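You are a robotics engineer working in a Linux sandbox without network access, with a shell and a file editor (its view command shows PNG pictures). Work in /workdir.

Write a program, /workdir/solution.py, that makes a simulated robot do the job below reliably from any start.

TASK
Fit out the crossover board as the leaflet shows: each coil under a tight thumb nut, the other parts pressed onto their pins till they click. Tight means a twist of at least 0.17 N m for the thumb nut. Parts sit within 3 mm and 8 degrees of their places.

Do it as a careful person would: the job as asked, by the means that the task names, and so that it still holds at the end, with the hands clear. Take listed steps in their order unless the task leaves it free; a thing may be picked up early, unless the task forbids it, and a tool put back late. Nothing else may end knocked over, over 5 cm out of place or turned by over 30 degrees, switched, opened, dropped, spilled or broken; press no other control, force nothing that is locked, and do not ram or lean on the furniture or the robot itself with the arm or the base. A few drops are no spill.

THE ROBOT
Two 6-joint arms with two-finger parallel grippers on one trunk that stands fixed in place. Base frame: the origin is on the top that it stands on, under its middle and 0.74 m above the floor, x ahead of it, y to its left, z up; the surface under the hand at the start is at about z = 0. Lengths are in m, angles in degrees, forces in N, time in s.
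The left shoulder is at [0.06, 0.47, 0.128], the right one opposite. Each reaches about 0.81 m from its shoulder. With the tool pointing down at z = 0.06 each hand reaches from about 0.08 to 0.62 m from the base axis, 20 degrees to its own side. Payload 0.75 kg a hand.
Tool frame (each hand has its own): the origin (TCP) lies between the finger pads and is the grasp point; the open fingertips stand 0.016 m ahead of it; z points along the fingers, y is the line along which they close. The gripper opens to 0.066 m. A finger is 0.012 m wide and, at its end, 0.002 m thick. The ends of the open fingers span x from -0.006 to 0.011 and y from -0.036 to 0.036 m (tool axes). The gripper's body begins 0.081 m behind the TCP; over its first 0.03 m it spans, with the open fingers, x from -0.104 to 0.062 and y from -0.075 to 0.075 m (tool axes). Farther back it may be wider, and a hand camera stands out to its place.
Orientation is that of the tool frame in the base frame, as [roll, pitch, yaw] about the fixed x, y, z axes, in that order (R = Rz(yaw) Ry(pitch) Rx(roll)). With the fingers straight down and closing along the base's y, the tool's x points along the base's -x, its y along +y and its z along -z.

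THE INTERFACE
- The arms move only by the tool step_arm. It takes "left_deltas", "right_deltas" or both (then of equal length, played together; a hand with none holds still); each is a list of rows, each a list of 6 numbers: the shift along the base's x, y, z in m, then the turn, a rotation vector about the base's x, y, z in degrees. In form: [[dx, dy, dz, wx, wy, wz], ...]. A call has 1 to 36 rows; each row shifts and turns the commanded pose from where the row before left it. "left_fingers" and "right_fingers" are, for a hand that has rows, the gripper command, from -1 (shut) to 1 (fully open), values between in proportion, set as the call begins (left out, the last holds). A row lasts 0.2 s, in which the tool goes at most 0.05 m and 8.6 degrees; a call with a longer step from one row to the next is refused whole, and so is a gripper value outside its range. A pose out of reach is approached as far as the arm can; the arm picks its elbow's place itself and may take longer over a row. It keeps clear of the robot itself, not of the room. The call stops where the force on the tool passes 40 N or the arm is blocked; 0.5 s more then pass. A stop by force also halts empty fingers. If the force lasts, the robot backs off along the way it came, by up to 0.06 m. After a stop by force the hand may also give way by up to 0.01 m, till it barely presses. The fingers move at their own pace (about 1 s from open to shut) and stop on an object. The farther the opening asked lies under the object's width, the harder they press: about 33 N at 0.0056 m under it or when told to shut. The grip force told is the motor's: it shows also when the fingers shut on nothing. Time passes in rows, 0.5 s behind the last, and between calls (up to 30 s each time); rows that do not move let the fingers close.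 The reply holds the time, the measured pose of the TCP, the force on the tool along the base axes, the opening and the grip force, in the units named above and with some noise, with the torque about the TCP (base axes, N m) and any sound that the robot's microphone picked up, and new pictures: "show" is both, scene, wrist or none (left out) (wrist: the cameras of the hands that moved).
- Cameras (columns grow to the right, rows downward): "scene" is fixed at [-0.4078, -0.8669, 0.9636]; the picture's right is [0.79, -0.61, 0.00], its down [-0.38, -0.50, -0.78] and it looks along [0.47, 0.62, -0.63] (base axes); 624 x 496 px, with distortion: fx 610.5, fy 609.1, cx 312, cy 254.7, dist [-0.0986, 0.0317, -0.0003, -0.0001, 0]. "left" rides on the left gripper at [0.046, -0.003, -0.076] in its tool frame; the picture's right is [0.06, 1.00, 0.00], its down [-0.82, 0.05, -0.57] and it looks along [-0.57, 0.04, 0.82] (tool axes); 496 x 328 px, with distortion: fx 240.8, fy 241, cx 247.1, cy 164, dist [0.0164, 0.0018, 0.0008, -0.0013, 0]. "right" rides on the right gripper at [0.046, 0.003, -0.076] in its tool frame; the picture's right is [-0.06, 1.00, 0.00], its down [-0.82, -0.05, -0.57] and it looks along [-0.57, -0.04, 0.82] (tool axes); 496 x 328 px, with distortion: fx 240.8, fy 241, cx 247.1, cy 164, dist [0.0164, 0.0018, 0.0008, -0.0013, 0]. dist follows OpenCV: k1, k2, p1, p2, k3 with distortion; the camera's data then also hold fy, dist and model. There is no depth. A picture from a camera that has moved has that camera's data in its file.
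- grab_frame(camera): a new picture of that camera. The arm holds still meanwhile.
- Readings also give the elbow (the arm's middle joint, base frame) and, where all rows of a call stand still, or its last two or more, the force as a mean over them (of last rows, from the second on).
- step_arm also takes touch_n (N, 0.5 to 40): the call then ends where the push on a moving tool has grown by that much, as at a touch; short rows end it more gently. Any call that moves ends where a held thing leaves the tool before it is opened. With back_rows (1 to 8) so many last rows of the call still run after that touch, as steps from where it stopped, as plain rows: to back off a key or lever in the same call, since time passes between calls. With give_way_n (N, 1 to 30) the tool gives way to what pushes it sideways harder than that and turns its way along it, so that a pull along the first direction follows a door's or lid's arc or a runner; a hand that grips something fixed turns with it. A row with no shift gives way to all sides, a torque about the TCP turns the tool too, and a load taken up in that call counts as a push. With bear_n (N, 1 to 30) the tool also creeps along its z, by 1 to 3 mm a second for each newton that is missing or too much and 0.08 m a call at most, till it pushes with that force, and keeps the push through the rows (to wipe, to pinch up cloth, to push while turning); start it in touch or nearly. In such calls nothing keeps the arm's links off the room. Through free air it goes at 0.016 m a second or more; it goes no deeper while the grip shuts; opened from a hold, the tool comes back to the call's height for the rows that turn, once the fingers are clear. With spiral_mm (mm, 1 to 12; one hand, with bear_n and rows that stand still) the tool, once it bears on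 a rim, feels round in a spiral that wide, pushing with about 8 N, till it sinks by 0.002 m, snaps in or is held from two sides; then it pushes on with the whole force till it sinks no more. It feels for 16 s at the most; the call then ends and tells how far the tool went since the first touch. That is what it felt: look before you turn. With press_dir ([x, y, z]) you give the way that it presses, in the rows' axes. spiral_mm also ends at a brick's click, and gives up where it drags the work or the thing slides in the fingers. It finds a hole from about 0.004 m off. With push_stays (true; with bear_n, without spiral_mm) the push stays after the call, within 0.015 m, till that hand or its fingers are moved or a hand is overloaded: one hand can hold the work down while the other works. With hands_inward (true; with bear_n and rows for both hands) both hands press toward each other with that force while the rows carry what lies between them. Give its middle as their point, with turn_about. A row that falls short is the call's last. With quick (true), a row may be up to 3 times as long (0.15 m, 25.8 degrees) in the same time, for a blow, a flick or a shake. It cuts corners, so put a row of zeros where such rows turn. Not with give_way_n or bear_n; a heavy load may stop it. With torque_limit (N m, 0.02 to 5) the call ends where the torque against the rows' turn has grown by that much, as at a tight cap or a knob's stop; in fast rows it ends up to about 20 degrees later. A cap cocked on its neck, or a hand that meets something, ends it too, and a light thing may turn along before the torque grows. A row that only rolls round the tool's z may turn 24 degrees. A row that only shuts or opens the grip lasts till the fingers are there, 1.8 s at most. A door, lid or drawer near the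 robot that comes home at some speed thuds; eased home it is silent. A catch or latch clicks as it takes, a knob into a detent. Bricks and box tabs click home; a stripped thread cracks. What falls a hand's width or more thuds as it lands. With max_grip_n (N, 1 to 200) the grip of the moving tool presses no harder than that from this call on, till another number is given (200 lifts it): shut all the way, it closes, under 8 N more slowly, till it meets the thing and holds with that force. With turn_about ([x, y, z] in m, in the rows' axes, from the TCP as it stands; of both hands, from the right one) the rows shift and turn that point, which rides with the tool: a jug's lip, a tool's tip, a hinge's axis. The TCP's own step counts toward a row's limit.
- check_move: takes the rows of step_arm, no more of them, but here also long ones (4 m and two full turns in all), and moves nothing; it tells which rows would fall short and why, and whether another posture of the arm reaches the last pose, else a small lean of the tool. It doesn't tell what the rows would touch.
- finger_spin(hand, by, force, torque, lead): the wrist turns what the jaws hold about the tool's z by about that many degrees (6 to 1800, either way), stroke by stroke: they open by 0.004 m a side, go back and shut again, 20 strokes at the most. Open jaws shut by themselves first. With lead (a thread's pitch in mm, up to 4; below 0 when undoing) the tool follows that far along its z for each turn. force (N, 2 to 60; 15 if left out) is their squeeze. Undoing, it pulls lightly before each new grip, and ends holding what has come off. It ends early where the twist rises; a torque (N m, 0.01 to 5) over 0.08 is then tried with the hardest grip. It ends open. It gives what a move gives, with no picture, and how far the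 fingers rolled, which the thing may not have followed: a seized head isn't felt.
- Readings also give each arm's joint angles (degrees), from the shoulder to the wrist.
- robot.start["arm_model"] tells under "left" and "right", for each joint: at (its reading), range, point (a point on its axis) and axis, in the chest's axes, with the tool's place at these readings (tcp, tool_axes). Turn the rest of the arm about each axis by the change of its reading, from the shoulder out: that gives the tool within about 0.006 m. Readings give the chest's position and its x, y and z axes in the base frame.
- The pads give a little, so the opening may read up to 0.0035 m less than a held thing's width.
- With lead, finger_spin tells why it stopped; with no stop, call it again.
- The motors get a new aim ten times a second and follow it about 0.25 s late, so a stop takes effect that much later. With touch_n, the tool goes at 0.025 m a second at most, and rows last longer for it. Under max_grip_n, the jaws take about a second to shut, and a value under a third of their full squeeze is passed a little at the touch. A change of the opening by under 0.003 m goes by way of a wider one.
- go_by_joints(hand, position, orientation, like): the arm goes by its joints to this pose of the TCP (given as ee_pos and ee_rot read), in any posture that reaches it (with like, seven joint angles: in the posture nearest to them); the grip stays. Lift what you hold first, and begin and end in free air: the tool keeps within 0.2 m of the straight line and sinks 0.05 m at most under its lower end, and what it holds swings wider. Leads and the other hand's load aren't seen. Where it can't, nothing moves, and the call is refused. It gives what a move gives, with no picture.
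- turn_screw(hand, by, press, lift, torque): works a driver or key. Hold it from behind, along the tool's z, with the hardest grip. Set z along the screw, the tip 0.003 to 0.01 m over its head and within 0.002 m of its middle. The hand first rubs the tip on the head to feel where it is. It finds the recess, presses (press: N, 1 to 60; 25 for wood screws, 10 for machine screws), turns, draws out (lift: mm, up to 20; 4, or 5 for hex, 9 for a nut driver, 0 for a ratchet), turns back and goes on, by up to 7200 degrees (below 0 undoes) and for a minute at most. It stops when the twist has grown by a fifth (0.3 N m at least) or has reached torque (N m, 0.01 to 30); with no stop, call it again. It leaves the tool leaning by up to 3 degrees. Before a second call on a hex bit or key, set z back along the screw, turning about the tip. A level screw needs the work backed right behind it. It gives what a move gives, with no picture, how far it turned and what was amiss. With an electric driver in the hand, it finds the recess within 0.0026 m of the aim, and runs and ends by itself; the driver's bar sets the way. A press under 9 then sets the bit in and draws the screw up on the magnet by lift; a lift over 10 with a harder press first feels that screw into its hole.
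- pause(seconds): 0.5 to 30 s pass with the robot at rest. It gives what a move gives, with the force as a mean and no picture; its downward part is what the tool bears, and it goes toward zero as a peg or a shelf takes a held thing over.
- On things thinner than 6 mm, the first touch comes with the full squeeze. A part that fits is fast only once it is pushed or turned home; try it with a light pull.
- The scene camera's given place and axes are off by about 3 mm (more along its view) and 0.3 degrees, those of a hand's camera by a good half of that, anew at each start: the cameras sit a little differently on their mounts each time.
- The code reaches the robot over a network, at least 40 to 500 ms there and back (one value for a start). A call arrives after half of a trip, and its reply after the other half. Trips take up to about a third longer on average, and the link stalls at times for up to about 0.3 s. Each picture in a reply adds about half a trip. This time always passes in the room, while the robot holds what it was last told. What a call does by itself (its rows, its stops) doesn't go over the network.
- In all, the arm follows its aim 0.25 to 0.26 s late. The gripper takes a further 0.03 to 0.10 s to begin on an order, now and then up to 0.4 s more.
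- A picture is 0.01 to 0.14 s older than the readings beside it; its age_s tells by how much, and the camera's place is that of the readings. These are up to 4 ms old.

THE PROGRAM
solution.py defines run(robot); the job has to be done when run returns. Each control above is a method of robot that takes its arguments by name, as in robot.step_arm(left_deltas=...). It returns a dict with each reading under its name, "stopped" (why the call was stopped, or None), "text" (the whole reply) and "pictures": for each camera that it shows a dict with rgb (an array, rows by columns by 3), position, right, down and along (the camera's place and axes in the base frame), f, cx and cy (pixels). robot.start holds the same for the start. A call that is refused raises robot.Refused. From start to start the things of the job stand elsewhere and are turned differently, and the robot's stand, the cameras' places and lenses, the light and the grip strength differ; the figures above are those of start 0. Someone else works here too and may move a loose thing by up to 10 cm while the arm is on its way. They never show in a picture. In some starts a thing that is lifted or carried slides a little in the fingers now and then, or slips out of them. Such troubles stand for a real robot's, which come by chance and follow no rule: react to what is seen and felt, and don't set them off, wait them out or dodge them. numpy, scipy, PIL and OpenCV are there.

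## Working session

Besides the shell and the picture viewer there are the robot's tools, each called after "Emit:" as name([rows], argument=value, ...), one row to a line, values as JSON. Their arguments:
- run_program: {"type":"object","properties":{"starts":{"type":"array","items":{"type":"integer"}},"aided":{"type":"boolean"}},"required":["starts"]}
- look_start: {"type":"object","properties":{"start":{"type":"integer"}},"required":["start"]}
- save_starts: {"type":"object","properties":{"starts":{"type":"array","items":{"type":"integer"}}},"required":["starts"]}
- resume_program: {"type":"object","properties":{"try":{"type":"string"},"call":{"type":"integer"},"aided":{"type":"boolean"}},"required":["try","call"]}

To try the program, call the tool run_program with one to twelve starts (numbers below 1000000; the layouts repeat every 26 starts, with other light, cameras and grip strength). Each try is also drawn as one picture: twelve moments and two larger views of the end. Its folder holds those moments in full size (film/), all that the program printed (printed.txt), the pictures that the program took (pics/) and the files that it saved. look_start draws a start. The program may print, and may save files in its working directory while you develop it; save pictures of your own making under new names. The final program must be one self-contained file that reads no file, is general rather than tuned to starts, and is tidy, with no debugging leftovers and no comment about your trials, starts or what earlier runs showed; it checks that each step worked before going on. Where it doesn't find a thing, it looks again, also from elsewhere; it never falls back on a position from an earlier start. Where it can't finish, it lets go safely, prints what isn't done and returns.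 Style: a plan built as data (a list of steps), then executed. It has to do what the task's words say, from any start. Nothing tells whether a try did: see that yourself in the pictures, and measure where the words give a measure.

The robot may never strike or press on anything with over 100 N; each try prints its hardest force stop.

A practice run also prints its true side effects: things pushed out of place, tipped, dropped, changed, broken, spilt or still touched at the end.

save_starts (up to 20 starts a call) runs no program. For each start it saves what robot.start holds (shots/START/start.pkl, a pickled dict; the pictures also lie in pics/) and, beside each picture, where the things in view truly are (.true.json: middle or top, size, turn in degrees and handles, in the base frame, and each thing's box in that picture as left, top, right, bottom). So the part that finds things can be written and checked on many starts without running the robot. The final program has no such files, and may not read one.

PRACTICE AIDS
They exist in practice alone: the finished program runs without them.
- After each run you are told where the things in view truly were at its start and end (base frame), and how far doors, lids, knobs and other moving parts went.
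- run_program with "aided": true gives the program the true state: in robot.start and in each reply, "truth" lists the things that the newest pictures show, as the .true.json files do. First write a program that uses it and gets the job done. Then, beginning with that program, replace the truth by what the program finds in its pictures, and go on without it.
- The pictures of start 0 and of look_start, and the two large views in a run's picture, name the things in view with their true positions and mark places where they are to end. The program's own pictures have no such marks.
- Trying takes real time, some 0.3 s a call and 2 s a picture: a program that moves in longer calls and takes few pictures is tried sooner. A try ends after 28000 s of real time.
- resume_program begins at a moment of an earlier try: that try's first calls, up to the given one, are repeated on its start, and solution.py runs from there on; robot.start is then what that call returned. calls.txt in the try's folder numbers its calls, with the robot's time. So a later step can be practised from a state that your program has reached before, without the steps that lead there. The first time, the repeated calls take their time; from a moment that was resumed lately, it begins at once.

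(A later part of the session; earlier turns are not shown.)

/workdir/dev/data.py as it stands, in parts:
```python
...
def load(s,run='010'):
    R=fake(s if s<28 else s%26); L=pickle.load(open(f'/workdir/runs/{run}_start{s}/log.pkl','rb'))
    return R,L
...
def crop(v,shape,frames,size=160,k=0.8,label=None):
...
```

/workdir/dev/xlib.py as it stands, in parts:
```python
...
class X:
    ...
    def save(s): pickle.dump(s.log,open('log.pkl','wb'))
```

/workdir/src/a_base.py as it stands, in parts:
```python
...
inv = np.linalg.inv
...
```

View /tmp/a.png

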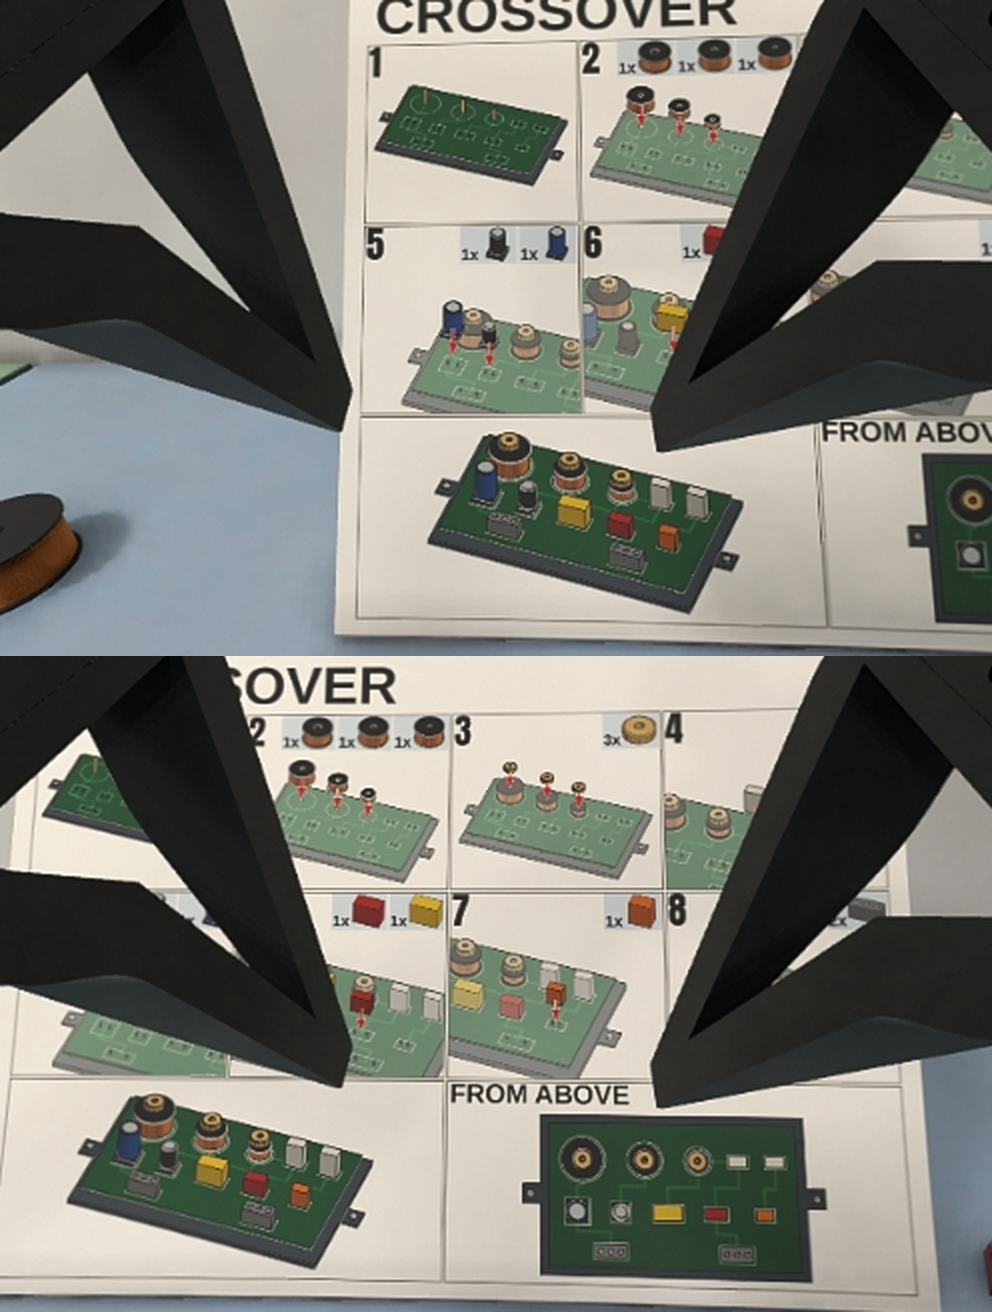

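Emit:
run_program(starts=[52,53,54,55,56,57,58,59,60,61,62,63])

```text
start 52: the program ran to its end; ended at 1635 s after 774 calls; force stops 0; side effects: none; picture: runs/026_start52/film.png
truly, at the start (base frame, m): large coil middle [0.478, 0.372, 0.014], turned 171.0 degrees; medium coil middle [0.063, 0.268, 0.011], turned -10.0 degrees; small coil middle [0.273, 0.169, 0.008], turned 30.0 degrees; thumb nut middle [0.322, 0.127, 0.007], turned -179.0 degrees; thumb nut middle [0.329, 0.231, 0.007], turned 107.0 degrees; thumb nut middle [0.136, 0.042, 0.007], turned 28.0 degrees; blue capacitor middle [0.089, -0.007, 0.024], turned -176.0 degrees; black capacitor middle [0.232, -0.358, 0.018], turned -144.0 degrees; yellow capacitor middle [0.145, -0.325, 0.014], turned -70.0 degrees; red capacitor middle [0.465, -0.268, 0.012], turned -37.0 degrees; tweeter fuse middle [0.397, -0.231, 0.012], turned -123.0 degrees; cement resistor middle [0.445, -0.361, 0.017], turned 56.0 degrees; cement resistor middle [0.192, -0.251, 0.017], turned -136.0 degrees; terminal strip middle [0.103, -0.072, 0.01], turned 128.0 degrees; terminal strip middle [0.303, -0.299, 0.01], turned -91.0 degrees; leaflet middle [0.542, -0.012, 0.133], turned -90.0 degrees
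truly, at the end (base frame, m): large coil middle [0.312, 0.059, 0.036], turned 141.0 degrees; medium coil middle [0.312, -0.018, 0.033], turned 11.0 degrees; small coil middle [0.312, -0.082, 0.03], turned 2.0 degrees; thumb nut middle [0.312, -0.082, 0.044], turned -177.0 degrees; thumb nut middle [0.312, 0.058, 0.056], turned 18.0 degrees; thumb nut middle [0.312, -0.018, 0.05], turned -69.0 degrees; blue capacitor middle [0.25, 0.065, 0.046], turned -91.0 degrees; black capacitor middle [0.25, 0.012, 0.04], turned -91.0 degrees; yellow capacitor middle [0.25, -0.045, 0.036], turned -91.0 degrees; red capacitor middle [0.25, -0.102, 0.034], turned -90.0 degrees; tweeter fuse middle [0.25, -0.16, 0.034], turned -91.0 degrees; cement resistor middle [0.312, -0.174, 0.039], turned 90.0 degrees; cement resistor middle [0.312, -0.13, 0.039], turned -90.0 degrees; terminal strip middle [0.204, -0.125, 0.032], turned -90.0 degrees; terminal strip middle [0.204, 0.025, 0.032], turned -91.0 degrees; cross screwdriver middle [0.36, 0.765, 0.015], turned 0.0 degrees
To slide on the medium coil at L2: the fingers did not get hold of it
The board is fitted out.

start 53: the program ran to its end; ended at 2107 s after 863 calls; force stops 0; side effects: none; picture: runs/026_start53/film.png
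truly, at the start (base frame, m): large coil middle [0.453, 0.388, 0.014], turned -175.0 degrees; medium coil middle [0.343, 0.29, 0.011], turned -58.0 degrees; small coil middle [0.212, 0.214, 0.008], turned 153.0 degrees; thumb nut middle [0.387, 0.215, 0.007], turned -163.0 degrees; thumb nut middle [0.452, 0.02, 0.007], turned 47.0 degrees; thumb nut middle [0.474, 0.288, 0.007], turned 55.0 degrees; blue capacitor middle [0.306, -0.231, 0.024], turned -38.0 degrees; black capacitor middle [0.136, -0.145, 0.018], turned -92.0 degrees; yellow capacitor middle [0.382, -0.274, 0.014], turned -72.0 degrees; red capacitor middle [0.364, -0.321, 0.012], turned 165.0 degrees; tweeter fuse middle [0.462, -0.193, 0.012], turned -30.0 degrees; cement resistor middle [0.451, -0.246, 0.017], turned -18.0 degrees; cement resistor middle [0.319, -0.334, 0.017], turned 75.0 degrees; terminal strip middle [0.447, -0.085, 0.01], turned 96.0 degrees; terminal strip middle [0.385, -0.4, 0.01], turned 134.0 degrees; leaflet middle [0.59, -0.075, 0.133], turned -91.0 degrees
truly, at the end (base frame, m): large coil middle [0.362, 0.108, 0.036], turned 153.0 degrees; medium coil middle [0.362, 0.031, 0.033], turned -87.0 degrees; small coil middle [0.362, -0.033, 0.03], turned 117.0 degrees; thumb nut middle [0.362, 0.032, 0.05], turned 130.0 degrees; thumb nut middle [0.362, -0.032, 0.044], turned -126.0 degrees; thumb nut middle [0.362, 0.108, 0.056], turned -10.0 degrees; blue capacitor middle [0.3, 0.115, 0.046], turned -92.0 degrees; black capacitor middle [0.3, 0.062, 0.04], turned -91.0 degrees; yellow capacitor middle [0.3, 0.005, 0.036], turned -90.0 degrees; red capacitor middle [0.3, -0.052, 0.034], turned -90.0 degrees; tweeter fuse middle [0.3, -0.11, 0.034], turned -90.0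 degrees; cement resistor middle [0.362, -0.08, 0.039], turned -90.0 degrees; cement resistor middle [0.362, -0.124, 0.039], turned 91.0 degrees; terminal strip middle [0.254, -0.075, 0.032], turned 89.0 degrees; terminal strip middle [0.254, 0.075, 0.032], turned 90.0 degrees; case screw middle [0.256, 0.803, 0.018], turned -90.0 degrees
To press on the black capacitor at C2: it did not click
The board is fitted out.

start 54: the program ran to its end; ended at 2368 s after 928 calls; force stops 0; side effects: none; picture: runs/026_start54/film.png
truly, at the start (base frame, m): large coil middle [0.464, 0.031, 0.014], turned 85.0 degrees; medium coil middle [0.429, 0.286, 0.011], turned -11.0 degrees; small coil middle [0.225, 0.309, 0.008], turned 136.0 degrees; thumb nut middle [0.444, 0.446, 0.007], turned 132.0 degrees; thumb nut middle [0.361, 0.23, 0.007], turned -90.0 degrees; thumb nut middle [0.453, 0.126, 0.007], turned 62.0 degrees; blue capacitor middle [0.505, -0.381, 0.024], turned -35.0 degrees; black capacitor middle [0.42, -0.25, 0.018], turned 55.0 degrees; yellow capacitor middle [0.347, -0.28, 0.014], turned -61.0 degrees; red capacitor middle [0.366, -0.209, 0.012], turned -164.0 degrees; tweeter fuse middle [0.54, -0.267, 0.012], turned 1.0 degrees; cement resistor middle [0.493, -0.102, 0.017], turned -149.0 degrees; cement resistor middle [0.498, -0.143, 0.017], turned -168.0 degrees; terminal strip middle [0.305, -0.403, 0.01], turned 2.0 degrees; terminal strip middle [0.206, -0.493, 0.01], turned -32.0 degrees; leaflet middle [0.627, 0.02, 0.133], turned -89.0 degrees
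truly, at the end (base frame, m): large coil middle [0.361, 0.108, 0.036], turned 117.0 degrees; medium coil middle [0.363, 0.032, 0.033], turned -39.0 degrees; small coil middle [0.363, -0.032, 0.03], turned -177.0 degrees; thumb nut middle [0.362, 0.032, 0.05], turned 19.0 degrees; thumb nut middle [0.362, -0.032, 0.044], turned -156.0 degrees; thumb nut middle [0.362, 0.108, 0.056], turned -114.0 degrees; blue capacitor middle [0.3, 0.115, 0.046], turned -92.0 degrees; black capacitor middle [0.3, 0.062, 0.04], turned 92.0 degrees; yellow capacitor middle [0.3, 0.005, 0.036], turned -90.0 degrees; red capacitor middle [0.3, -0.052, 0.034], turned -90.0 degrees; tweeter fuse middle [0.3, -0.11, 0.034], turned 90.0 degrees; cement resistor middle [0.362, -0.08, 0.039], turned -90.0 degrees; cement resistor middle [0.362, -0.124, 0.039], turned 90.0 degrees; terminal strip middle [0.254, 0.075, 0.032], turned 90.0 degrees; terminal strip middle [0.254, -0.075, 0.032], turned 90.0 degrees; screw block middle [0.24, 0.815, 0.009], turned -90.0 degrees
To slide on the small coil at L3: stopped in row 9 (left hand): the held thing left the tool; the commanded pose is now the measured one
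To slide on the thumb nut at L1: it was not where it had been
To press on the black capacitor at C2: it did not click
The board is fitted out.

start 55: the program ran to its end; ended at 1586 s after 668 calls; force stops 0; side effects: none; picture: runs/026_start55/film.png
truly, at the start (base frame, m): large coil middle [0.148, 0.021, 0.014], turned 166.0 degrees; medium coil middle [0.402, 0.391, 0.011], turned -10.0 degrees; small coil middle [0.368, 0.28, 0.008], turned 170.0 degrees; thumb nut middle [0.437, 0.173, 0.007], turned 4.0 degrees; thumb nut middle [0.322, 0.477, 0.007], turned 70.0 degrees; thumb nut middle [0.165, 0.253, 0.007], turned -73.0 degrees; blue capacitor middle [0.403, -0.326, 0.024], turned 28.0 degrees; black capacitor middle [0.482, -0.125, 0.018], turned -162.0 degrees; yellow capacitor middle [0.059, -0.115, 0.014], turned -141.0 degrees; red capacitor middle [0.311, -0.273, 0.012], turned 27.0 degrees; tweeter fuse middle [0.449, 0.064, 0.012], turned 110.0 degrees; cement resistor middle [0.482, -0.323, 0.017], turned -81.0 degrees; cement resistor middle [0.407, -0.196, 0.017], turned -176.0 degrees; terminal strip middle [0.47, -0.06, 0.01], turned 9.0 degrees; terminal strip middle [0.366, -0.436, 0.01], turned -82.0 degrees; leaflet middle [0.625, -0.016, 0.133], turned -92.0 degrees
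truly, at the end (base frame, m): large coil middle [0.362, 0.108, 0.036], turned -161.0 degrees; medium coil middle [0.363, 0.031, 0.033], turned -44.0 degrees; small coil middle [0.362, -0.031, 0.03], turned 136.0 degrees; thumb nut middle [0.362, 0.032, 0.05], turned -72.0 degrees; thumb nut middle [0.362, -0.032, 0.044], turned -93.0 degrees; thumb nut middle [0.362, 0.108, 0.056], turned -51.0 degrees; blue capacitor middle [0.3, 0.115, 0.046], turned 89.0 degrees; black capacitor middle [0.3, 0.062, 0.04], turned 88.0 degrees; yellow capacitor middle [0.3, 0.005, 0.036], turned -90.0 degrees; red capacitor middle [0.3, -0.052, 0.034], turned 90.0 degrees; tweeter fuse middle [0.3, -0.11, 0.034], turned 89.0 degrees; cement resistor middle [0.362, -0.124, 0.039], turned -90.0 degrees; cement resistor middle [0.362, -0.08, 0.039], turned -90.0 degrees; terminal strip middle [0.254, -0.075, 0.032], turned 90.0 degrees; terminal strip middle [0.254, 0.075, 0.032], turned -90.0 degrees; screw block middle [0.24, 0.815, 0.009], turned -90.0 degrees
The board is fitted out.

start 56: the program ran to its end; ended at 1887 s after 758 calls; force stops 0; side effects: none; picture: runs/026_start56/film.png
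truly, at the start (base frame, m): large coil middle [0.338, 0.281, 0.014], turned 144.0 degrees; medium coil middle [0.125, 0.148, 0.011], turned 143.0 degrees; small coil middle [0.123, 0.022, 0.008], turned 174.0 degrees; thumb nut middle [0.531, 0.378, 0.007], turned 92.0 degrees; thumb nut middle [0.437, 0.182, 0.007], turned 84.0 degrees; thumb nut middle [0.407, 0.064, 0.007], turned 171.0 degrees; blue capacitor middle [0.11, -0.337, 0.024], turned -160.0 degrees; black capacitor middle [0.084, -0.112, 0.018], turned 91.0 degrees; yellow capacitor middle [0.444, -0.056, 0.014], turned 144.0 degrees; red capacitor middle [0.337, -0.448, 0.012], turned -10.0 degrees; tweeter fuse middle [0.128, -0.046, 0.012], turned 47.0 degrees; cement resistor middle [0.227, -0.253, 0.017], turned -55.0 degrees; cement resistor middle [0.544, -0.375, 0.017], turned -63.0 degrees; terminal strip middle [0.072, -0.227, 0.01], turned -9.0 degrees; terminal strip middle [0.3, -0.246, 0.01], turned 29.0 degrees; leaflet middle [0.579, -0.035, 0.133], turned -90.0 degrees
truly, at the end (base frame, m): large coil middle [0.312, 0.108, 0.036], turned 135.0 degrees; medium coil middle [0.312, 0.031, 0.033], turned 170.0 degrees; small coil middle [0.312, -0.031, 0.03], turned 143.0 degrees; thumb nut middle [0.312, 0.108, 0.056], turned 21.0 degrees; thumb nut middle [0.312, 0.032, 0.05], turned -37.0 degrees; thumb nut middle [0.312, -0.032, 0.044], turned 125.0 degrees; blue capacitor middle [0.25, 0.115, 0.046], turned -93.0 degrees; black capacitor middle [0.25, 0.062, 0.04], turned 87.0 degrees; yellow capacitor middle [0.25, 0.005, 0.036], turned 90.0 degrees; red capacitor middle [0.25, -0.052, 0.034], turned 90.0 degrees; tweeter fuse middle [0.25, -0.11, 0.034], turned 90.0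 degrees; cement resistor middle [0.312, -0.124, 0.039], turned -90.0 degrees; cement resistor middle [0.312, -0.08, 0.039], turned 90.0 degrees; terminal strip middle [0.204, -0.075, 0.032], turned -90.0 degrees; terminal strip middle [0.204, 0.075, 0.032], turned 90.0 degrees; cross screwdriver middle [0.36, 0.815, 0.015], turned 0.0 degrees
To slide on the large coil at L1: it was not where it had been
The board is fitted out.

start 57: the program ran to its end; ended at 1606 s after 672 calls; force stops 0; side effects: none; picture: runs/026_start57/film.png
truly, at the start (base frame, m): large coil middle [0.168, 0.107, 0.014], turned -6.0 degrees; medium coil middle [0.469, 0.35, 0.011], turned 17.0 degrees; small coil middle [0.536, 0.321, 0.008], turned 151.0 degrees; thumb nut middle [0.464, 0.121, 0.007], turned -86.0 degrees; thumb nut middle [0.441, 0.214, 0.007], turned -157.0 degrees; thumb nut middle [0.412, 0.448, 0.007], turned 96.0 degrees; blue capacitor middle [0.111, -0.093, 0.024], turned 18.0 degrees; black capacitor middle [0.157, -0.057, 0.018], turned 72.0 degrees; yellow capacitor middle [0.426, -0.284, 0.014], turned 15.0 degrees; red capacitor middle [0.254, -0.382, 0.012], turned 154.0 degrees; tweeter fuse middle [0.31, -0.476, 0.012], turned -160.0 degrees; cement resistor middle [0.143, -0.349, 0.017], turned -151.0 degrees; cement resistor middle [0.291, -0.234, 0.017], turned -99.0 degrees; terminal strip middle [0.174, -0.108, 0.01], turned -81.0 degrees; terminal strip middle [0.461, -0.17, 0.01], turned 170.0 degrees; cross screwdriver middle [0.41, 0.815, 0.015], turned 0.0 degrees
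truly, at the end (base frame, m): large coil middle [0.362, 0.109, 0.036], turned 24.0 degrees; medium coil middle [0.362, 0.032, 0.033], turned -12.0 degrees; small coil middle [0.362, -0.032, 0.03], turned 114.0 degrees; thumb nut middle [0.362, 0.032, 0.05], turned -153.0 degrees; thumb nut middle [0.362, -0.032, 0.044], turned 2.0 degrees; thumb nut middle [0.362, 0.108, 0.056], turned 35.0 degrees; blue capacitor middle [0.3, 0.115, 0.046], turned 89.0 degrees; black capacitor middle [0.3, 0.062, 0.04], turned 90.0 degrees; yellow capacitor middle [0.3, 0.005, 0.036], turned 89.0 degrees; red capacitor middle [0.3, -0.052, 0.034], turned -90.0 degrees; tweeter fuse middle [0.3, -0.11, 0.034], turned -90.0 degrees; cement resistor middle [0.362, -0.124, 0.039], turned -90.0 degrees; cement resistor middle [0.362, -0.08, 0.039], turned -90.0 degrees; terminal strip middle [0.254, 0.075, 0.032], turned -90.0 degrees; terminal strip middle [0.254, -0.075, 0.032], turned -91.0 degrees; screw block middle [0.24, 0.815, 0.009], turned -90.0 degrees
To slide on the thumb nut at L3: it was not where it had been
The board is fitted out.

start 58: the program ran to its end; ended at 1882 s after 835 calls; force stops 0; side effects: none; picture: runs/026_start58/film.png
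truly, at the start (base frame, m): large coil middle [0.258, 0.317, 0.014], turned -115.0 degrees; medium coil middle [0.193, 0.397, 0.011], turned 134.0 degrees; small coil middle [0.413, 0.257, 0.008], turned 11.0 degrees; thumb nut middle [0.046, 0.186, 0.007], turned 119.0 degrees; thumb nut middle [0.423, 0.38, 0.007], turned -100.0 degrees; thumb nut middle [0.294, 0.393, 0.007], turned -138.0 degrees; blue capacitor middle [0.246, -0.249, 0.024], turned 25.0 degrees; black capacitor middle [0.397, -0.147, 0.018], turned 14.0 degrees; yellow capacitor middle [0.495, -0.295, 0.014], turned 105.0 degrees; red capacitor middle [0.385, -0.202, 0.012], turned -91.0 degrees; tweeter fuse middle [0.443, -0.07, 0.012], turned 111.0 degrees; cement resistor middle [0.449, -0.126, 0.017], turned -98.0 degrees; cement resistor middle [0.49, -0.176, 0.017], turned -137.0 degrees; terminal strip middle [0.441, -0.389, 0.01], turned -47.0 degrees; terminal strip middle [0.128, 0.0, 0.01], turned 73.0 degrees; leaflet middle [0.613, 0.093, 0.133], turned -95.0 degrees
truly, at the end (base frame, m): large coil middle [0.363, 0.157, 0.036], turned -142.0 degrees; medium coil middle [0.363, 0.082, 0.033], turned 99.0 degrees; small coil middle [0.362, 0.019, 0.03], turned -16.0 degrees; thumb nut middle [0.362, 0.082, 0.05], turned 132.0 degrees; thumb nut middle [0.362, 0.018, 0.044], turned 151.0 degrees; thumb nut middle [0.362, 0.158, 0.056], turned 150.0 degrees; blue capacitor middle [0.3, 0.165, 0.046], turned 89.0 degrees; black capacitor middle [0.3, 0.112, 0.04], turned 90.0 degrees; yellow capacitor middle [0.3, 0.055, 0.036], turned -90.0 degrees; red capacitor middle [0.3, -0.002, 0.034], turned -90.0 degrees; tweeter fuse middle [0.3, -0.06, 0.034], turned 90.0 degrees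; cement resistor middle [0.362, -0.03, 0.039], turned -90.0 degrees; cement resistor middle [0.362, -0.074, 0.039], turned -90.0 degrees; terminal strip middle [0.254, -0.025, 0.032], turned 90.0 degrees; terminal strip middle [0.254, 0.125, 0.032], turned 90.0 degrees
To press on the blue capacitor at C1: the fingers did not get hold of it
To press on the blue capacitor at C1: it did not click
The board is fitted out.

start 59: the program ran to its end; ended at 1731 s after 761 calls; force stops 0; side effects: none; picture: runs/026_start59/film.png
truly, at the start (base frame, m): large coil middle [0.132, -0.058, 0.014], turned 51.0 degrees; medium coil middle [0.135, 0.301, 0.011], turned -145.0 degrees; small coil middle [0.28, 0.358, 0.008], turned -59.0 degrees; thumb nut middle [0.333, 0.213, 0.007], turned 178.0 degrees; thumb nut middle [0.478, 0.241, 0.007], turned -133.0 degrees; blue capacitor middle [0.477, -0.134, 0.024], turned -144.0 degrees; black capacitor middle [0.184, -0.204, 0.018], turned 111.0 degrees; yellow capacitor middle [0.322, -0.249, 0.014], turned 65.0 degrees; red capacitor middle [0.47, 0.025, 0.012], turned 115.0 degrees; tweeter fuse middle [0.333, -0.301, 0.012], turned 27.0 degrees; cement resistor middle [0.235, -0.186, 0.017], turned 154.0 degrees; cement resistor middle [0.484, -0.299, 0.017], turned 123.0 degrees; terminal strip middle [0.151, -0.141, 0.01], turned -101.0 degrees; terminal strip middle [0.072, -0.206, 0.01], turned -37.0 degrees; leaflet middle [0.62, -0.077, 0.133], turned -87.0 degrees
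truly, at the end (base frame, m): large coil middle [0.362, 0.107, 0.036], turned 83.0 degrees; medium coil middle [0.362, 0.032, 0.033], turned -137.0 degrees; small coil middle [0.362, -0.032, 0.03], turned -95.0 degrees; thumb nut middle [0.362, 0.032, 0.05], turned 128.0 degrees; thumb nut middle [0.362, 0.108, 0.056], turned 179.0 degrees; thumb nut middle [0.362, -0.032, 0.044], turned -153.0 degrees; blue capacitor middle [0.3, 0.115, 0.046], turned -90.0 degrees; black capacitor middle [0.3, 0.062, 0.04], turned -89.0 degrees; yellow capacitor middle [0.3, 0.005, 0.036], turned 90.0 degrees; red capacitor middle [0.3, -0.052, 0.034], turned 90.0 degrees; tweeter fuse middle [0.3, -0.11, 0.034], turned 89.0 degrees; cement resistor middle [0.362, -0.124, 0.039], turned 90.0 degrees; cement resistor middle [0.362, -0.08, 0.039], turned -90.0 degrees; terminal strip middle [0.254, 0.075, 0.032], turned -90.0 degrees; terminal strip middle [0.254, -0.075, 0.032], turned -90.0 degrees
To slide on the medium coil at L2: the fingers did not get hold of it
The board is fitted out.

start 60: the program ran to its end; ended at 1431 s after 675 calls; force stops 0; side effects: none; picture: runs/026_start60/film.png
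truly, at the start (base frame, m): large coil middle [0.241, 0.255, 0.014], turned -107.0 degrees; medium coil middle [0.468, 0.433, 0.011], turned -123.0 degrees; small coil middle [0.539, 0.359, 0.008], turned 143.0 degrees; thumb nut middle [0.241, 0.391, 0.007], turned -67.0 degrees; thumb nut middle [0.468, 0.184, 0.007], turned -45.0 degrees; thumb nut middle [0.229, 0.338, 0.007], turned -85.0 degrees; blue capacitor middle [0.151, -0.009, 0.024], turned 161.0 degrees; black capacitor middle [0.087, -0.124, 0.018], turned 5.0 degrees; yellow capacitor middle [0.156, -0.293, 0.014], turned 68.0 degrees; red capacitor middle [0.297, -0.185, 0.012], turned 124.0 degrees; tweeter fuse middle [0.487, -0.404, 0.012], turned 173.0 degrees; cement resistor middle [0.358, -0.286, 0.017], turned 80.0 degrees; cement resistor middle [0.461, -0.082, 0.017], turned -172.0 degrees; terminal strip middle [0.255, -0.398, 0.01], turned -97.0 degrees; terminal strip middle [0.469, -0.147, 0.01], turned 171.0 degrees; leaflet middle [0.629, 0.083, 0.133], turned -90.0 degrees
truly, at the end (base frame, m): large coil middle [0.361, 0.158, 0.036], turned -80.0 degrees; medium coil middle [0.362, 0.081, 0.033], turned -156.0 degrees; small coil middle [0.363, 0.017, 0.03], turned 70.0 degrees; thumb nut middle [0.362, 0.082, 0.05], turned -142.0 degrees; thumb nut middle [0.362, 0.158, 0.056], turned -103.0 degrees; thumb nut middle [0.362, 0.018, 0.044], turned -164.0 degrees; blue capacitor middle [0.3, 0.165, 0.046], turned -90.0 degrees; black capacitor middle [0.3, 0.112, 0.04], turned -91.0 degrees; yellow capacitor middle [0.3, 0.055, 0.036], turned -90.0 degrees; red capacitor middle [0.3, -0.002, 0.034], turned 90.0 degrees; tweeter fuse middle [0.3, -0.06, 0.034], turned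 -90.0 degrees; cement resistor middle [0.362, -0.03, 0.039], turned 89.0 degrees; cement resistor middle [0.362, -0.074, 0.039], turned -90.0 degrees; terminal strip middle [0.254, -0.025, 0.032], turned -90.0 degrees; terminal strip middle [0.254, 0.125, 0.032], turned -90.0 degrees
To slide on the small coil at L3: it was not where it had been
The board is fitted out.

start 61: the program ran to its end; ended at 1430 s after 613 calls; force stops 0; side effects: none; picture: runs/026_start61/film.png
truly, at the start (base frame, m): large coil middle [0.131, 0.177, 0.014], turned -43.0 degrees; medium coil middle [0.141, 0.074, 0.011], turned -84.0 degrees; small coil middle [0.262, 0.352, 0.008], turned -29.0 degrees; thumb nut middle [0.403, 0.417, 0.007], turned 123.0 degrees; thumb nut middle [0.275, 0.262, 0.007], turned 142.0 degrees; thumb nut middle [0.364, 0.496, 0.007], turned 76.0 degrees; blue capacitor middle [0.51, -0.272, 0.024], turned 162.0 degrees; black capacitor middle [0.277, -0.402, 0.018], turned 109.0 degrees; yellow capacitor middle [0.292, -0.324, 0.014], turned 121.0 degrees; red capacitor middle [0.415, -0.385, 0.012], turned 123.0 degrees; tweeter fuse middle [0.337, -0.237, 0.012], turned 30.0 degrees; cement resistor middle [0.162, -0.067, 0.017], turned -169.0 degrees; cement resistor middle [0.321, -0.429, 0.017], turned 5.0 degrees; terminal strip middle [0.121, -0.258, 0.01], turned 30.0 degrees; terminal strip middle [0.246, -0.231, 0.01], turned 128.0 degrees; leaflet middle [0.622, 0.038, 0.133], turned -88.0 degrees
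truly, at the end (base frame, m): large coil middle [0.362, 0.107, 0.036], turned -16.0 degrees; medium coil middle [0.362, 0.032, 0.033], turned -57.0 degrees; small coil middle [0.363, -0.031, 0.03], turned -68.0 degrees; thumb nut middle [0.362, 0.108, 0.056], turned 75.0 degrees; thumb nut middle [0.362, 0.032, 0.05], turned 33.0 degrees; thumb nut middle [0.362, -0.032, 0.044], turned -96.0 degrees; blue capacitor middle [0.3, 0.115, 0.046], turned -90.0 degrees; black capacitor middle [0.3, 0.062, 0.04], turned -86.0 degrees; yellow capacitor middle [0.3, 0.005, 0.036], turned 90.0 degrees; red capacitor middle [0.3, -0.052, 0.034], turned -90.0 degrees; tweeter fuse middle [0.3, -0.11, 0.034], turned 90.0 degrees; cement resistor middle [0.362, -0.124, 0.039], turned -89.0 degrees; cement resistor middle [0.362, -0.08, 0.039], turned 91.0 degrees; terminal strip middle [0.254, 0.075, 0.032], turned -90.0 degrees; terminal strip middle [0.254, -0.075, 0.032], turned 90.0 degrees
The board is fitted out.

start 62: the program ran to its end; ended at 1532 s after 609 calls; force stops 0; side effects: none; picture: runs/026_start62/film.png
truly, at the start (base frame, m): large coil middle [0.152, 0.237, 0.014], turned -151.0 degrees; medium coil middle [0.184, 0.36, 0.011], turned 140.0 degrees; small coil middle [0.411, 0.288, 0.008], turned -26.0 degrees; thumb nut middle [0.159, -0.008, 0.007], turned -95.0 degrees; thumb nut middle [0.355, 0.482, 0.007], turned 20.0 degrees; thumb nut middle [0.366, 0.419, 0.007], turned -1.0 degrees; blue capacitor middle [0.141, -0.058, 0.024], turned -12.0 degrees; black capacitor middle [0.608, -0.344, 0.018], turned 48.0 degrees; yellow capacitor middle [0.287, -0.232, 0.014], turned -116.0 degrees; red capacitor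 middle [0.343, -0.356, 0.012], turned 70.0 degrees; tweeter fuse middle [0.467, -0.22, 0.012], turned 150.0 degrees; cement resistor middle [0.284, -0.287, 0.017], turned 93.0 degrees; cement resistor middle [0.373, -0.195, 0.017], turned 101.0 degrees; terminal strip middle [0.195, -0.449, 0.01], turned -80.0 degrees; terminal strip middle [0.151, -0.172, 0.01], turned 134.0 degrees; leaflet middle [0.61, 0.021, 0.133], turned -89.0 degrees
truly, at the end (base frame, m): large coil middle [0.362, 0.108, 0.036], turned -124.0 degrees; medium coil middle [0.362, 0.031, 0.033], turned 110.0 degrees; small coil middle [0.362, -0.032, 0.03], turned -56.0 degrees; thumb nut middle [0.362, -0.032, 0.044], turned -149.0 degrees; thumb nut middle [0.362, 0.108, 0.056], turned -96.0 degrees; thumb nut middle [0.362, 0.032, 0.05], turned -85.0 degrees; blue capacitor middle [0.3, 0.115, 0.046], turned 91.0 degrees; black capacitor middle [0.3, 0.062, 0.04], turned 84.0 degrees; yellow capacitor middle [0.3, 0.005, 0.036], turned -91.0 degrees; red capacitor middle [0.3, -0.052, 0.034], turned 90.0 degrees; tweeter fuse middle [0.3, -0.11, 0.034], turned -90.0 degrees; cement resistor middle [0.362, -0.08, 0.039], turned 90.0 degrees; cement resistor middle [0.362, -0.124, 0.039], turned 90.0 degrees; terminal strip middle [0.254, -0.075, 0.032], turned -90.0 degrees; terminal strip middle [0.254, 0.075, 0.032], turned 89.0 degrees
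The board is fitted out.

start 63: the program ran to its end; ended at 1501 s after 656 calls; force stops 0; side effects: none; picture: runs/026_start63/film.png
truly, at the start (base frame, m): large coil middle [0.42, 0.091, 0.014], turned -165.0 degrees; medium coil middle [0.102, -0.002, 0.011], turned -44.0 degrees; small coil middle [0.053, 0.332, 0.008], turned 23.0 degrees; thumb nut middle [0.377, 0.208, 0.007], turned 179.0 degrees; thumb nut middle [0.355, 0.127, 0.007], turned -101.0 degrees; thumb nut middle [0.374, 0.276, 0.007], turned 132.0 degrees; blue capacitor middle [0.318, -0.303, 0.024], turned 54.0 degrees; black capacitor middle [0.254, -0.388, 0.018], turned -142.0 degrees; yellow capacitor middle [0.307, -0.374, 0.014], turned -66.0 degrees; red capacitor middle [0.136, -0.199, 0.012], turned 162.0 degrees; tweeter fuse middle [0.45, -0.322, 0.012], turned -1.0 degrees; cement resistor middle [0.194, -0.42, 0.017], turned 83.0 degrees; terminal strip middle [0.216, -0.49, 0.01], turned -49.0 degrees; leaflet middle [0.578, -0.067, 0.133], turned -91.0 degrees
truly, at the end (base frame, m): large coil middle [0.313, 0.058, 0.036], turned 166.0 degrees; medium coil middle [0.312, -0.017, 0.033], turned -16.0 degrees; small coil middle [0.312, -0.082, 0.03], turned 118.0 degrees; thumb nut middle [0.312, 0.058, 0.056], turned 114.0 degrees; thumb nut middle [0.312, -0.018, 0.05], turned -104.0 degrees; thumb nut middle [0.312, -0.082, 0.044], turned 94.0 degrees; blue capacitor middle [0.25, 0.065, 0.046], turned -91.0 degrees; black capacitor middle [0.25, 0.012, 0.04], turned -91.0 degrees; yellow capacitor middle [0.25, -0.045, 0.036], turned 90.0 degrees; red capacitor middle [0.25, -0.102, 0.034], turned 89.0 degrees; tweeter fuse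 middle [0.25, -0.16, 0.034], turned 89.0 degrees; cement resistor middle [0.312, -0.174, 0.039], turned -89.0 degrees; cement resistor middle [0.312, -0.13, 0.039], turned 90.0 degrees; terminal strip middle [0.204, 0.025, 0.032], turned -90.0 degrees; terminal strip middle [0.204, -0.125, 0.032], turned 90.0 degrees; cross screwdriver middle [0.36, 0.765, 0.015], turned 0.0 degrees
The board is fitted out.
```

```bash
cd /workdir; ls runs/026_start53; head -5 runs/026_start53/calls.txt | cut -c1-250; wc -l runs/026_start53/calls.txt; cat runs/026_start53/printed.txt; ls runs/026_start53/pics | wc -l; cat dev/trace.py; cat dev/t_peck.py
```

```text
calls.txt
film
film.png
pics
printed.txt
solution.py
1 4.7 s step_arm
2 8.4 s step_arm
3 8.8 s grab_frame
4 13.3 s step_arm
5 13.7 s grab_frame
863 runs/026_start53/calls.txt
To press on the black capacitor at C2: it did not click
The board is fitted out.
232


# ---- development tracer (not part of the final program)
import sys,pickle,time,traceback,functools
np.set_printoptions(suppress=True,linewidth=200,precision=1)
_LOG=[]; _ST=dict(depth=0,clock=0,job=None,calls=0,truth={})
def _p(*a): print('%6.1f'%_ST['clock'],' '*_ST['depth'],*a,file=_ST['f'],flush=True)
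def _fr(f): return f'{f[:3,3]*1000} yaw {yaw_of(f)/DEG:.1f} tilt {np.degrees(f[:2,2])}'
def _d(x):
    if isinstance(x,np.ndarray) and x.shape==(3,): return str(x*1000)
    if isinstance(x,Arm): return x.side
    if isinstance(x,Part): return f'{x.name}@{_fr(x.frame)}'
    if isinstance(x,Grasp): return f'G({x.arm.side} w{x.width*1000:.0f} c{x.cost:.1f})'
    if isinstance(x,np.ndarray) and x.shape==(4,4): return _fr(x)
    if isinstance(x,(tuple,list)): return '('+', '.join(map(_d,x[:6]))+')'
    if isinstance(x,(float,np.floating)): return f'{x:.4f}'
    if isinstance(x,(View,dict,Shape)): return '.'
    return str(x)
def _wrap(cls,name,pre=True):
    f=getattr(cls,name)
    @functools.wraps(f)
    def g(self,*a,**k):
        if pre: _p('>',name,*map(_d,a))
        _ST['depth']+=1
        try: r=f(self,*a,**k)
        except Setback as e: _ST['depth']-=1; _p('!',name,e); raise
        _ST['depth']-=1
        if r is not None: _p('<',name,_d(r))
        return r
    setattr(cls,name,g)
_step=Arm.step
def _tstep(self,rows,opening=None,**o):
    r=_step(self,rows,opening,**o); _ST['clock']=r['clock']; _ST['calls']+=1; t=self.tool(); s=self.side
    ex=[l for l in r['text'].split('\n') if not l.startswith(('left_','right_','chest','clock','left joints','right joints','stopped in','stops so far'))]
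    _p(f"{_ST['calls']}.",s[0],len(rows),{k:v for k,v in o.items() if k!='press_dir'} or '','' if opening is None else f'o{opening*1000:.0f}',t[:3,3]*1000,'t',np.degrees(t[:2,2]),'h%.1f'%(heading_of(t)/DEG),'F',*r[s+'_contact_force'],'Tz',r[s+'_wrist_torque'][2],'w%.1f'%(self.opening()*1000),r[s+'_grip_force'],(r['stopped'] or '').replace('stopped in ','')[:75],ex or '')
    _LOG.append(dict(tag='step',side=s,rows=np.array(rows),opening=opening,o=o,r={k:v for k,v in r.items() if k not in('pictures',)},tool=t,goal=_ST.get('goal'),offsets=self.offsets,aim=self.aim))
    return r
Arm.step=_tstep
_rt=Arm.rows_through
def _trt(self,path,pace): _ST['goal']=path[-1]; return _rt(self,path,pace)
Arm.rows_through=_trt
_settle=Arm.settle
def _tsettle(self,goal,**k):
    e0=difference(goal,self.tool()); n=_ST['calls']; _ST['depth']+=2; _settle(self,goal,**k); _ST['depth']-=2
    sc=[1000]*3+[57.3]*3; _p('settle',e0*sc,'->',difference(goal,self.tool())*sc,_ST['calls']-n)
Arm.settle=_tsettle
_look=Arm.look
def _tlook(self):
    v=_look(self); _ST['calls']+=1; n=sum(e['tag']=='view' for e in _LOG); _p(f"{_ST['calls']}.",'look',n)
    _LOG.append(dict(tag='view',side=self.side,call=_ST['calls'],png=cv2.imencode('.png',v.rgb.astype(np.uint8))[1],told=v.told,opening=v.opening,camera=v.camera,tool=v.tool,mount=self.mount,
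        held=None if self.load is None else self.held.copy(),load=self.load and self.load.name,by=[f.name for f in traceback.extract_stack()[-9:-1] if f.name!='g'],parts=[(p.name,p.frame.copy(),p.place) for p in _ST['job'].bench.parts],truth=_ST.get('last')))
    return v
Arm.look=_tlook
_find_at=find_at
def find_at(shape,views,spot,*a,**k):
    r=_find_at(shape,views,spot,*a,**k)
    if len(views)<=2 and r[1] is not None and sys._getframe(1).f_code.co_name not in('identify','<listcomp>','<genexpr>','find_fallen'): _p('find_at %.2f'%r[0],_fr(r[1]),'moved',(r[1][:3,3]-spot)*1000)
    return r
_fit_print=fit_print
def fit_print(view,*a,**k):
    r=_fit_print(view,*a,**k); _p('print',r[1],difference(r[0],view.camera)*([1000]*3+[57.3]*3)); return r
_find_fallen=find_fallen
def find_fallen(kind,views,spot):
    r=_find_fallen(kind,views,spot); _p('find_fallen',len(views),'None' if r is None else f'{_fr(r)} tumbles {tumbles(r)}')
    name=next(n for n,k in KINDS.items() if k is kind)
    for t in _ST.get('last') or []:
        if t['name']==name and norm(np.array(t['centre'][:2])-spot[:2])<0.05: _p('  TRUTH',t['centre'],t['yaw'],t.get('tilt'))
    return r
_moves=Planner.moves
def _tmoves(self,parts,place):
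    t=time.process_time()
    for k,m in enumerate(_moves(self,parts,place)):
        if k<3: _p('move',m.grasp.arm.side,'cost %.1f'%m.cost,'lean %.0f'%(lean_of(m.grasp.tool(m.part.frame))/DEG),'w%.0f'%(m.grasp.width*1000),'last' if m.is_last else 'relay '+_fr(m.goal),'cpu %.1f'%(time.process_time()-t))
        yield m
Planner.moves=_tmoves
for _n,_f in list(vars(Job).items()):
    if callable(_f) and not isinstance(_f,staticmethod) and _n not in _QUIET and not _n.startswith('_'): _wrap(Job,_n)
_init=Job.__init__
def _tinit(self,robot): _init(self,robot); _ST['job']=self
Job.__init__=_tinit
_ident=Bench.identify
def _tident(self,*a,**k):
    n=len(self.parts); r=_ident(self,*a,**k)
    for p in self.parts[n:]: _p('found',_d(p))
    return r
Bench.identify=_tident
_run=run
def run(robot):
    _ST['f']=open('out.txt','w'); t0=time.process_time()
    class P:
        def __getattr__(s,k): return getattr(robot,k)
        def grab_frame(s,camera):
            r=robot.grab_frame(camera=camera); _ST['last']=r.get('truth')
            if camera=='scene': _ST['calls']+=1
            return r
    try: _run(P())
    except Exception: _p(traceback.format_exc()); print(traceback.format_exc()[-400:])
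    finally:
        j=_ST['job']; _p('cpu',time.process_time()-t0)
        _LOG.append(dict(tag='end',B=j.bench.board,leaflet=j.bench.leaflet,offsets=[a.offsets for a in j.arms],mounts=[a.mount for a in j.arms],start={k:v for k,v in robot.start.items() if k!='truth'}))
        pickle.dump(_LOG,open('log.pkl','wb'))
import sys,re
run=sys.argv[1]
for s in sys.argv[2:]:
    out=[];inf=False
    for l in open(f'/workdir/runs/{run}_start{s}/out.txt'):
        m=re.search(r"> (press_on|slide_on) Step.*place='(\w+)'",l)
        if m: out.append(' '+m.group(2)+':'); last=None
        m=re.search(r"> feel_in \w+ \[(.*?)\]",l)
        if m: inf=True; out.append('|'); gz=float(m.group(1).split()[2]); n=0
        if '< feel_in' in l: inf=False
        if inf and ' settle ' in l: n=1; continue
        m=re.search(r"\d+\. \w \d+ (\{.*?\})? *(o\d+)? *\[(.*?)\]",l)
        if m and inf and n==1: out.append('%.0f'%(float(m.group(3).split()[2])-gz)+('*' if 'snap' in l else ' ')); n=0
        if m and 'bear_n' in l: out.append('b'+re.search(r"'bear_n': (\d+)",l).group(1)+('*' if 'snap' in l else ' '))
    print(s,''.join(out))
```

View /workdir/runs/026_start62/film.png

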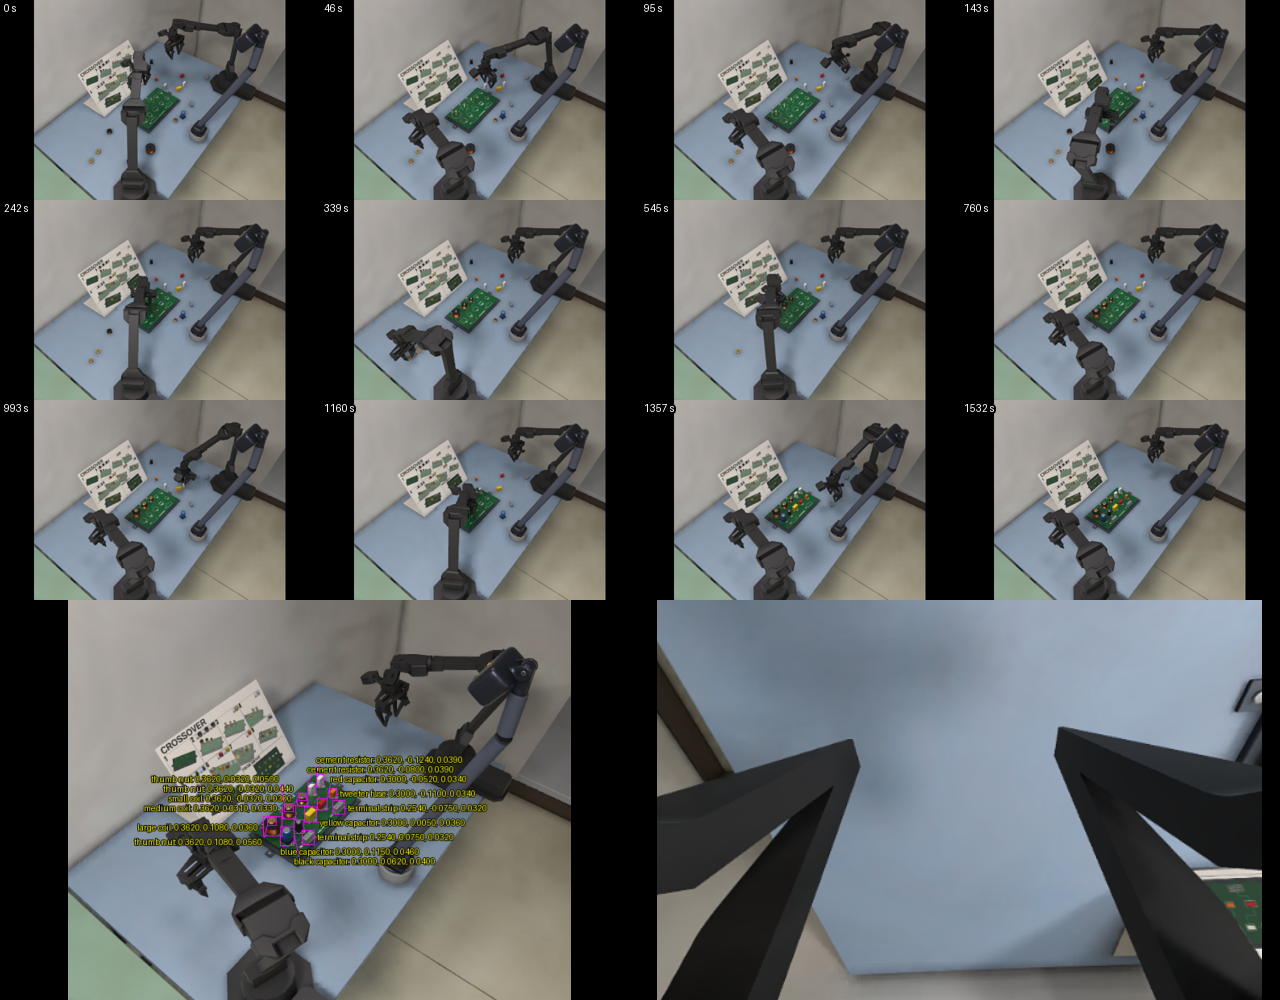

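```bash
cd /workdir/dev; cat > t_can.py <<'EOF'
import sys,glob,json,numpy as np
from PIL import Image,ImageDraw
def pics(run,s):
    for f in sorted(glob.glob(f'/workdir/runs/{run}_start{s}/pics/*.json')):
        if 'scene' in f: continue
        j=json.load(open(f)); R=np.array([j['right'],j['down'],j['along']]).T
        # tool pose from nominal mount
        M=np.array([[0.06 if 'left' in f else -0.06,1,0],[-0.82,0.05 if 'left' in f else -0.05,-0.57],[-0.57,0.04 if 'left' in f else -0.04,0.82]]).T
        T=R@np.linalg.inv(M); p=np.array(j['position'])-T@[0.046,0,-0.076]
        yield f[:-5]+'.png',p,T
ims=[]
for s,xy in [(53,(0.3,0.062)),(54,(0.3,0.062)),(58,(0.3,0.165)),(62,(0.3,0.062)),(61,(0.3,0.062))]:
    row=[]
    for f,p,T in pics('026',s):
        if np.hypot(*(p[:2]-xy))<0.02 and p[2]<0.1:
            print(s,f.split('/')[-1],np.round(p,3)); row.append(f)
    ims.append((s,row))
W=Image.new('RGB',(300*5,260*len(ims)))
for i,(s,row) in enumerate(ims):
    for k,f in enumerate(row[:5]):
        im=Image.open(f).crop((157,70,337,226)).resize((300,260),Image.LANCZOS); ImageDraw.Draw(im).text((3,3),f'{s} '+f.split('/')[-1],fill='yellow'); W.paste(im,(300*k,260*i))
W.save('/tmp/a.png')
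EOF
python3 t_can.py
```

```text
53 548_left.png [0.296 0.059 0.075]
53 557_left.png [0.302 0.054 0.075]
53 598_left.png [0.298 0.058 0.075]
53 655_left.png [0.302 0.056 0.073]
53 712_left.png [0.294 0.056 0.076]
53 722_left.png [0.302 0.055 0.075]
54 636_left.png [0.297 0.057 0.074]
54 645_left.png [0.302 0.055 0.074]
54 676_left.png [0.295 0.056 0.074]
54 728_left.png [0.303 0.056 0.074]
54 789_left.png [0.297 0.056 0.074]
54 798_left.png [0.304 0.056 0.076]
58 618_left.png [0.301 0.168 0.075]
58 626_left.png [0.3   0.171 0.074]
58 662_left.png [0.303 0.168 0.073]
58 716_left.png [0.299 0.17  0.076]
58 775_left.png [0.304 0.168 0.075]
62 484_left.png [0.294 0.058 0.075]
62 494_left.png [0.299 0.055 0.075]
61 504_left.png [0.295 0.056 0.075]
61 514_left.png [0.3   0.056 0.076]
```

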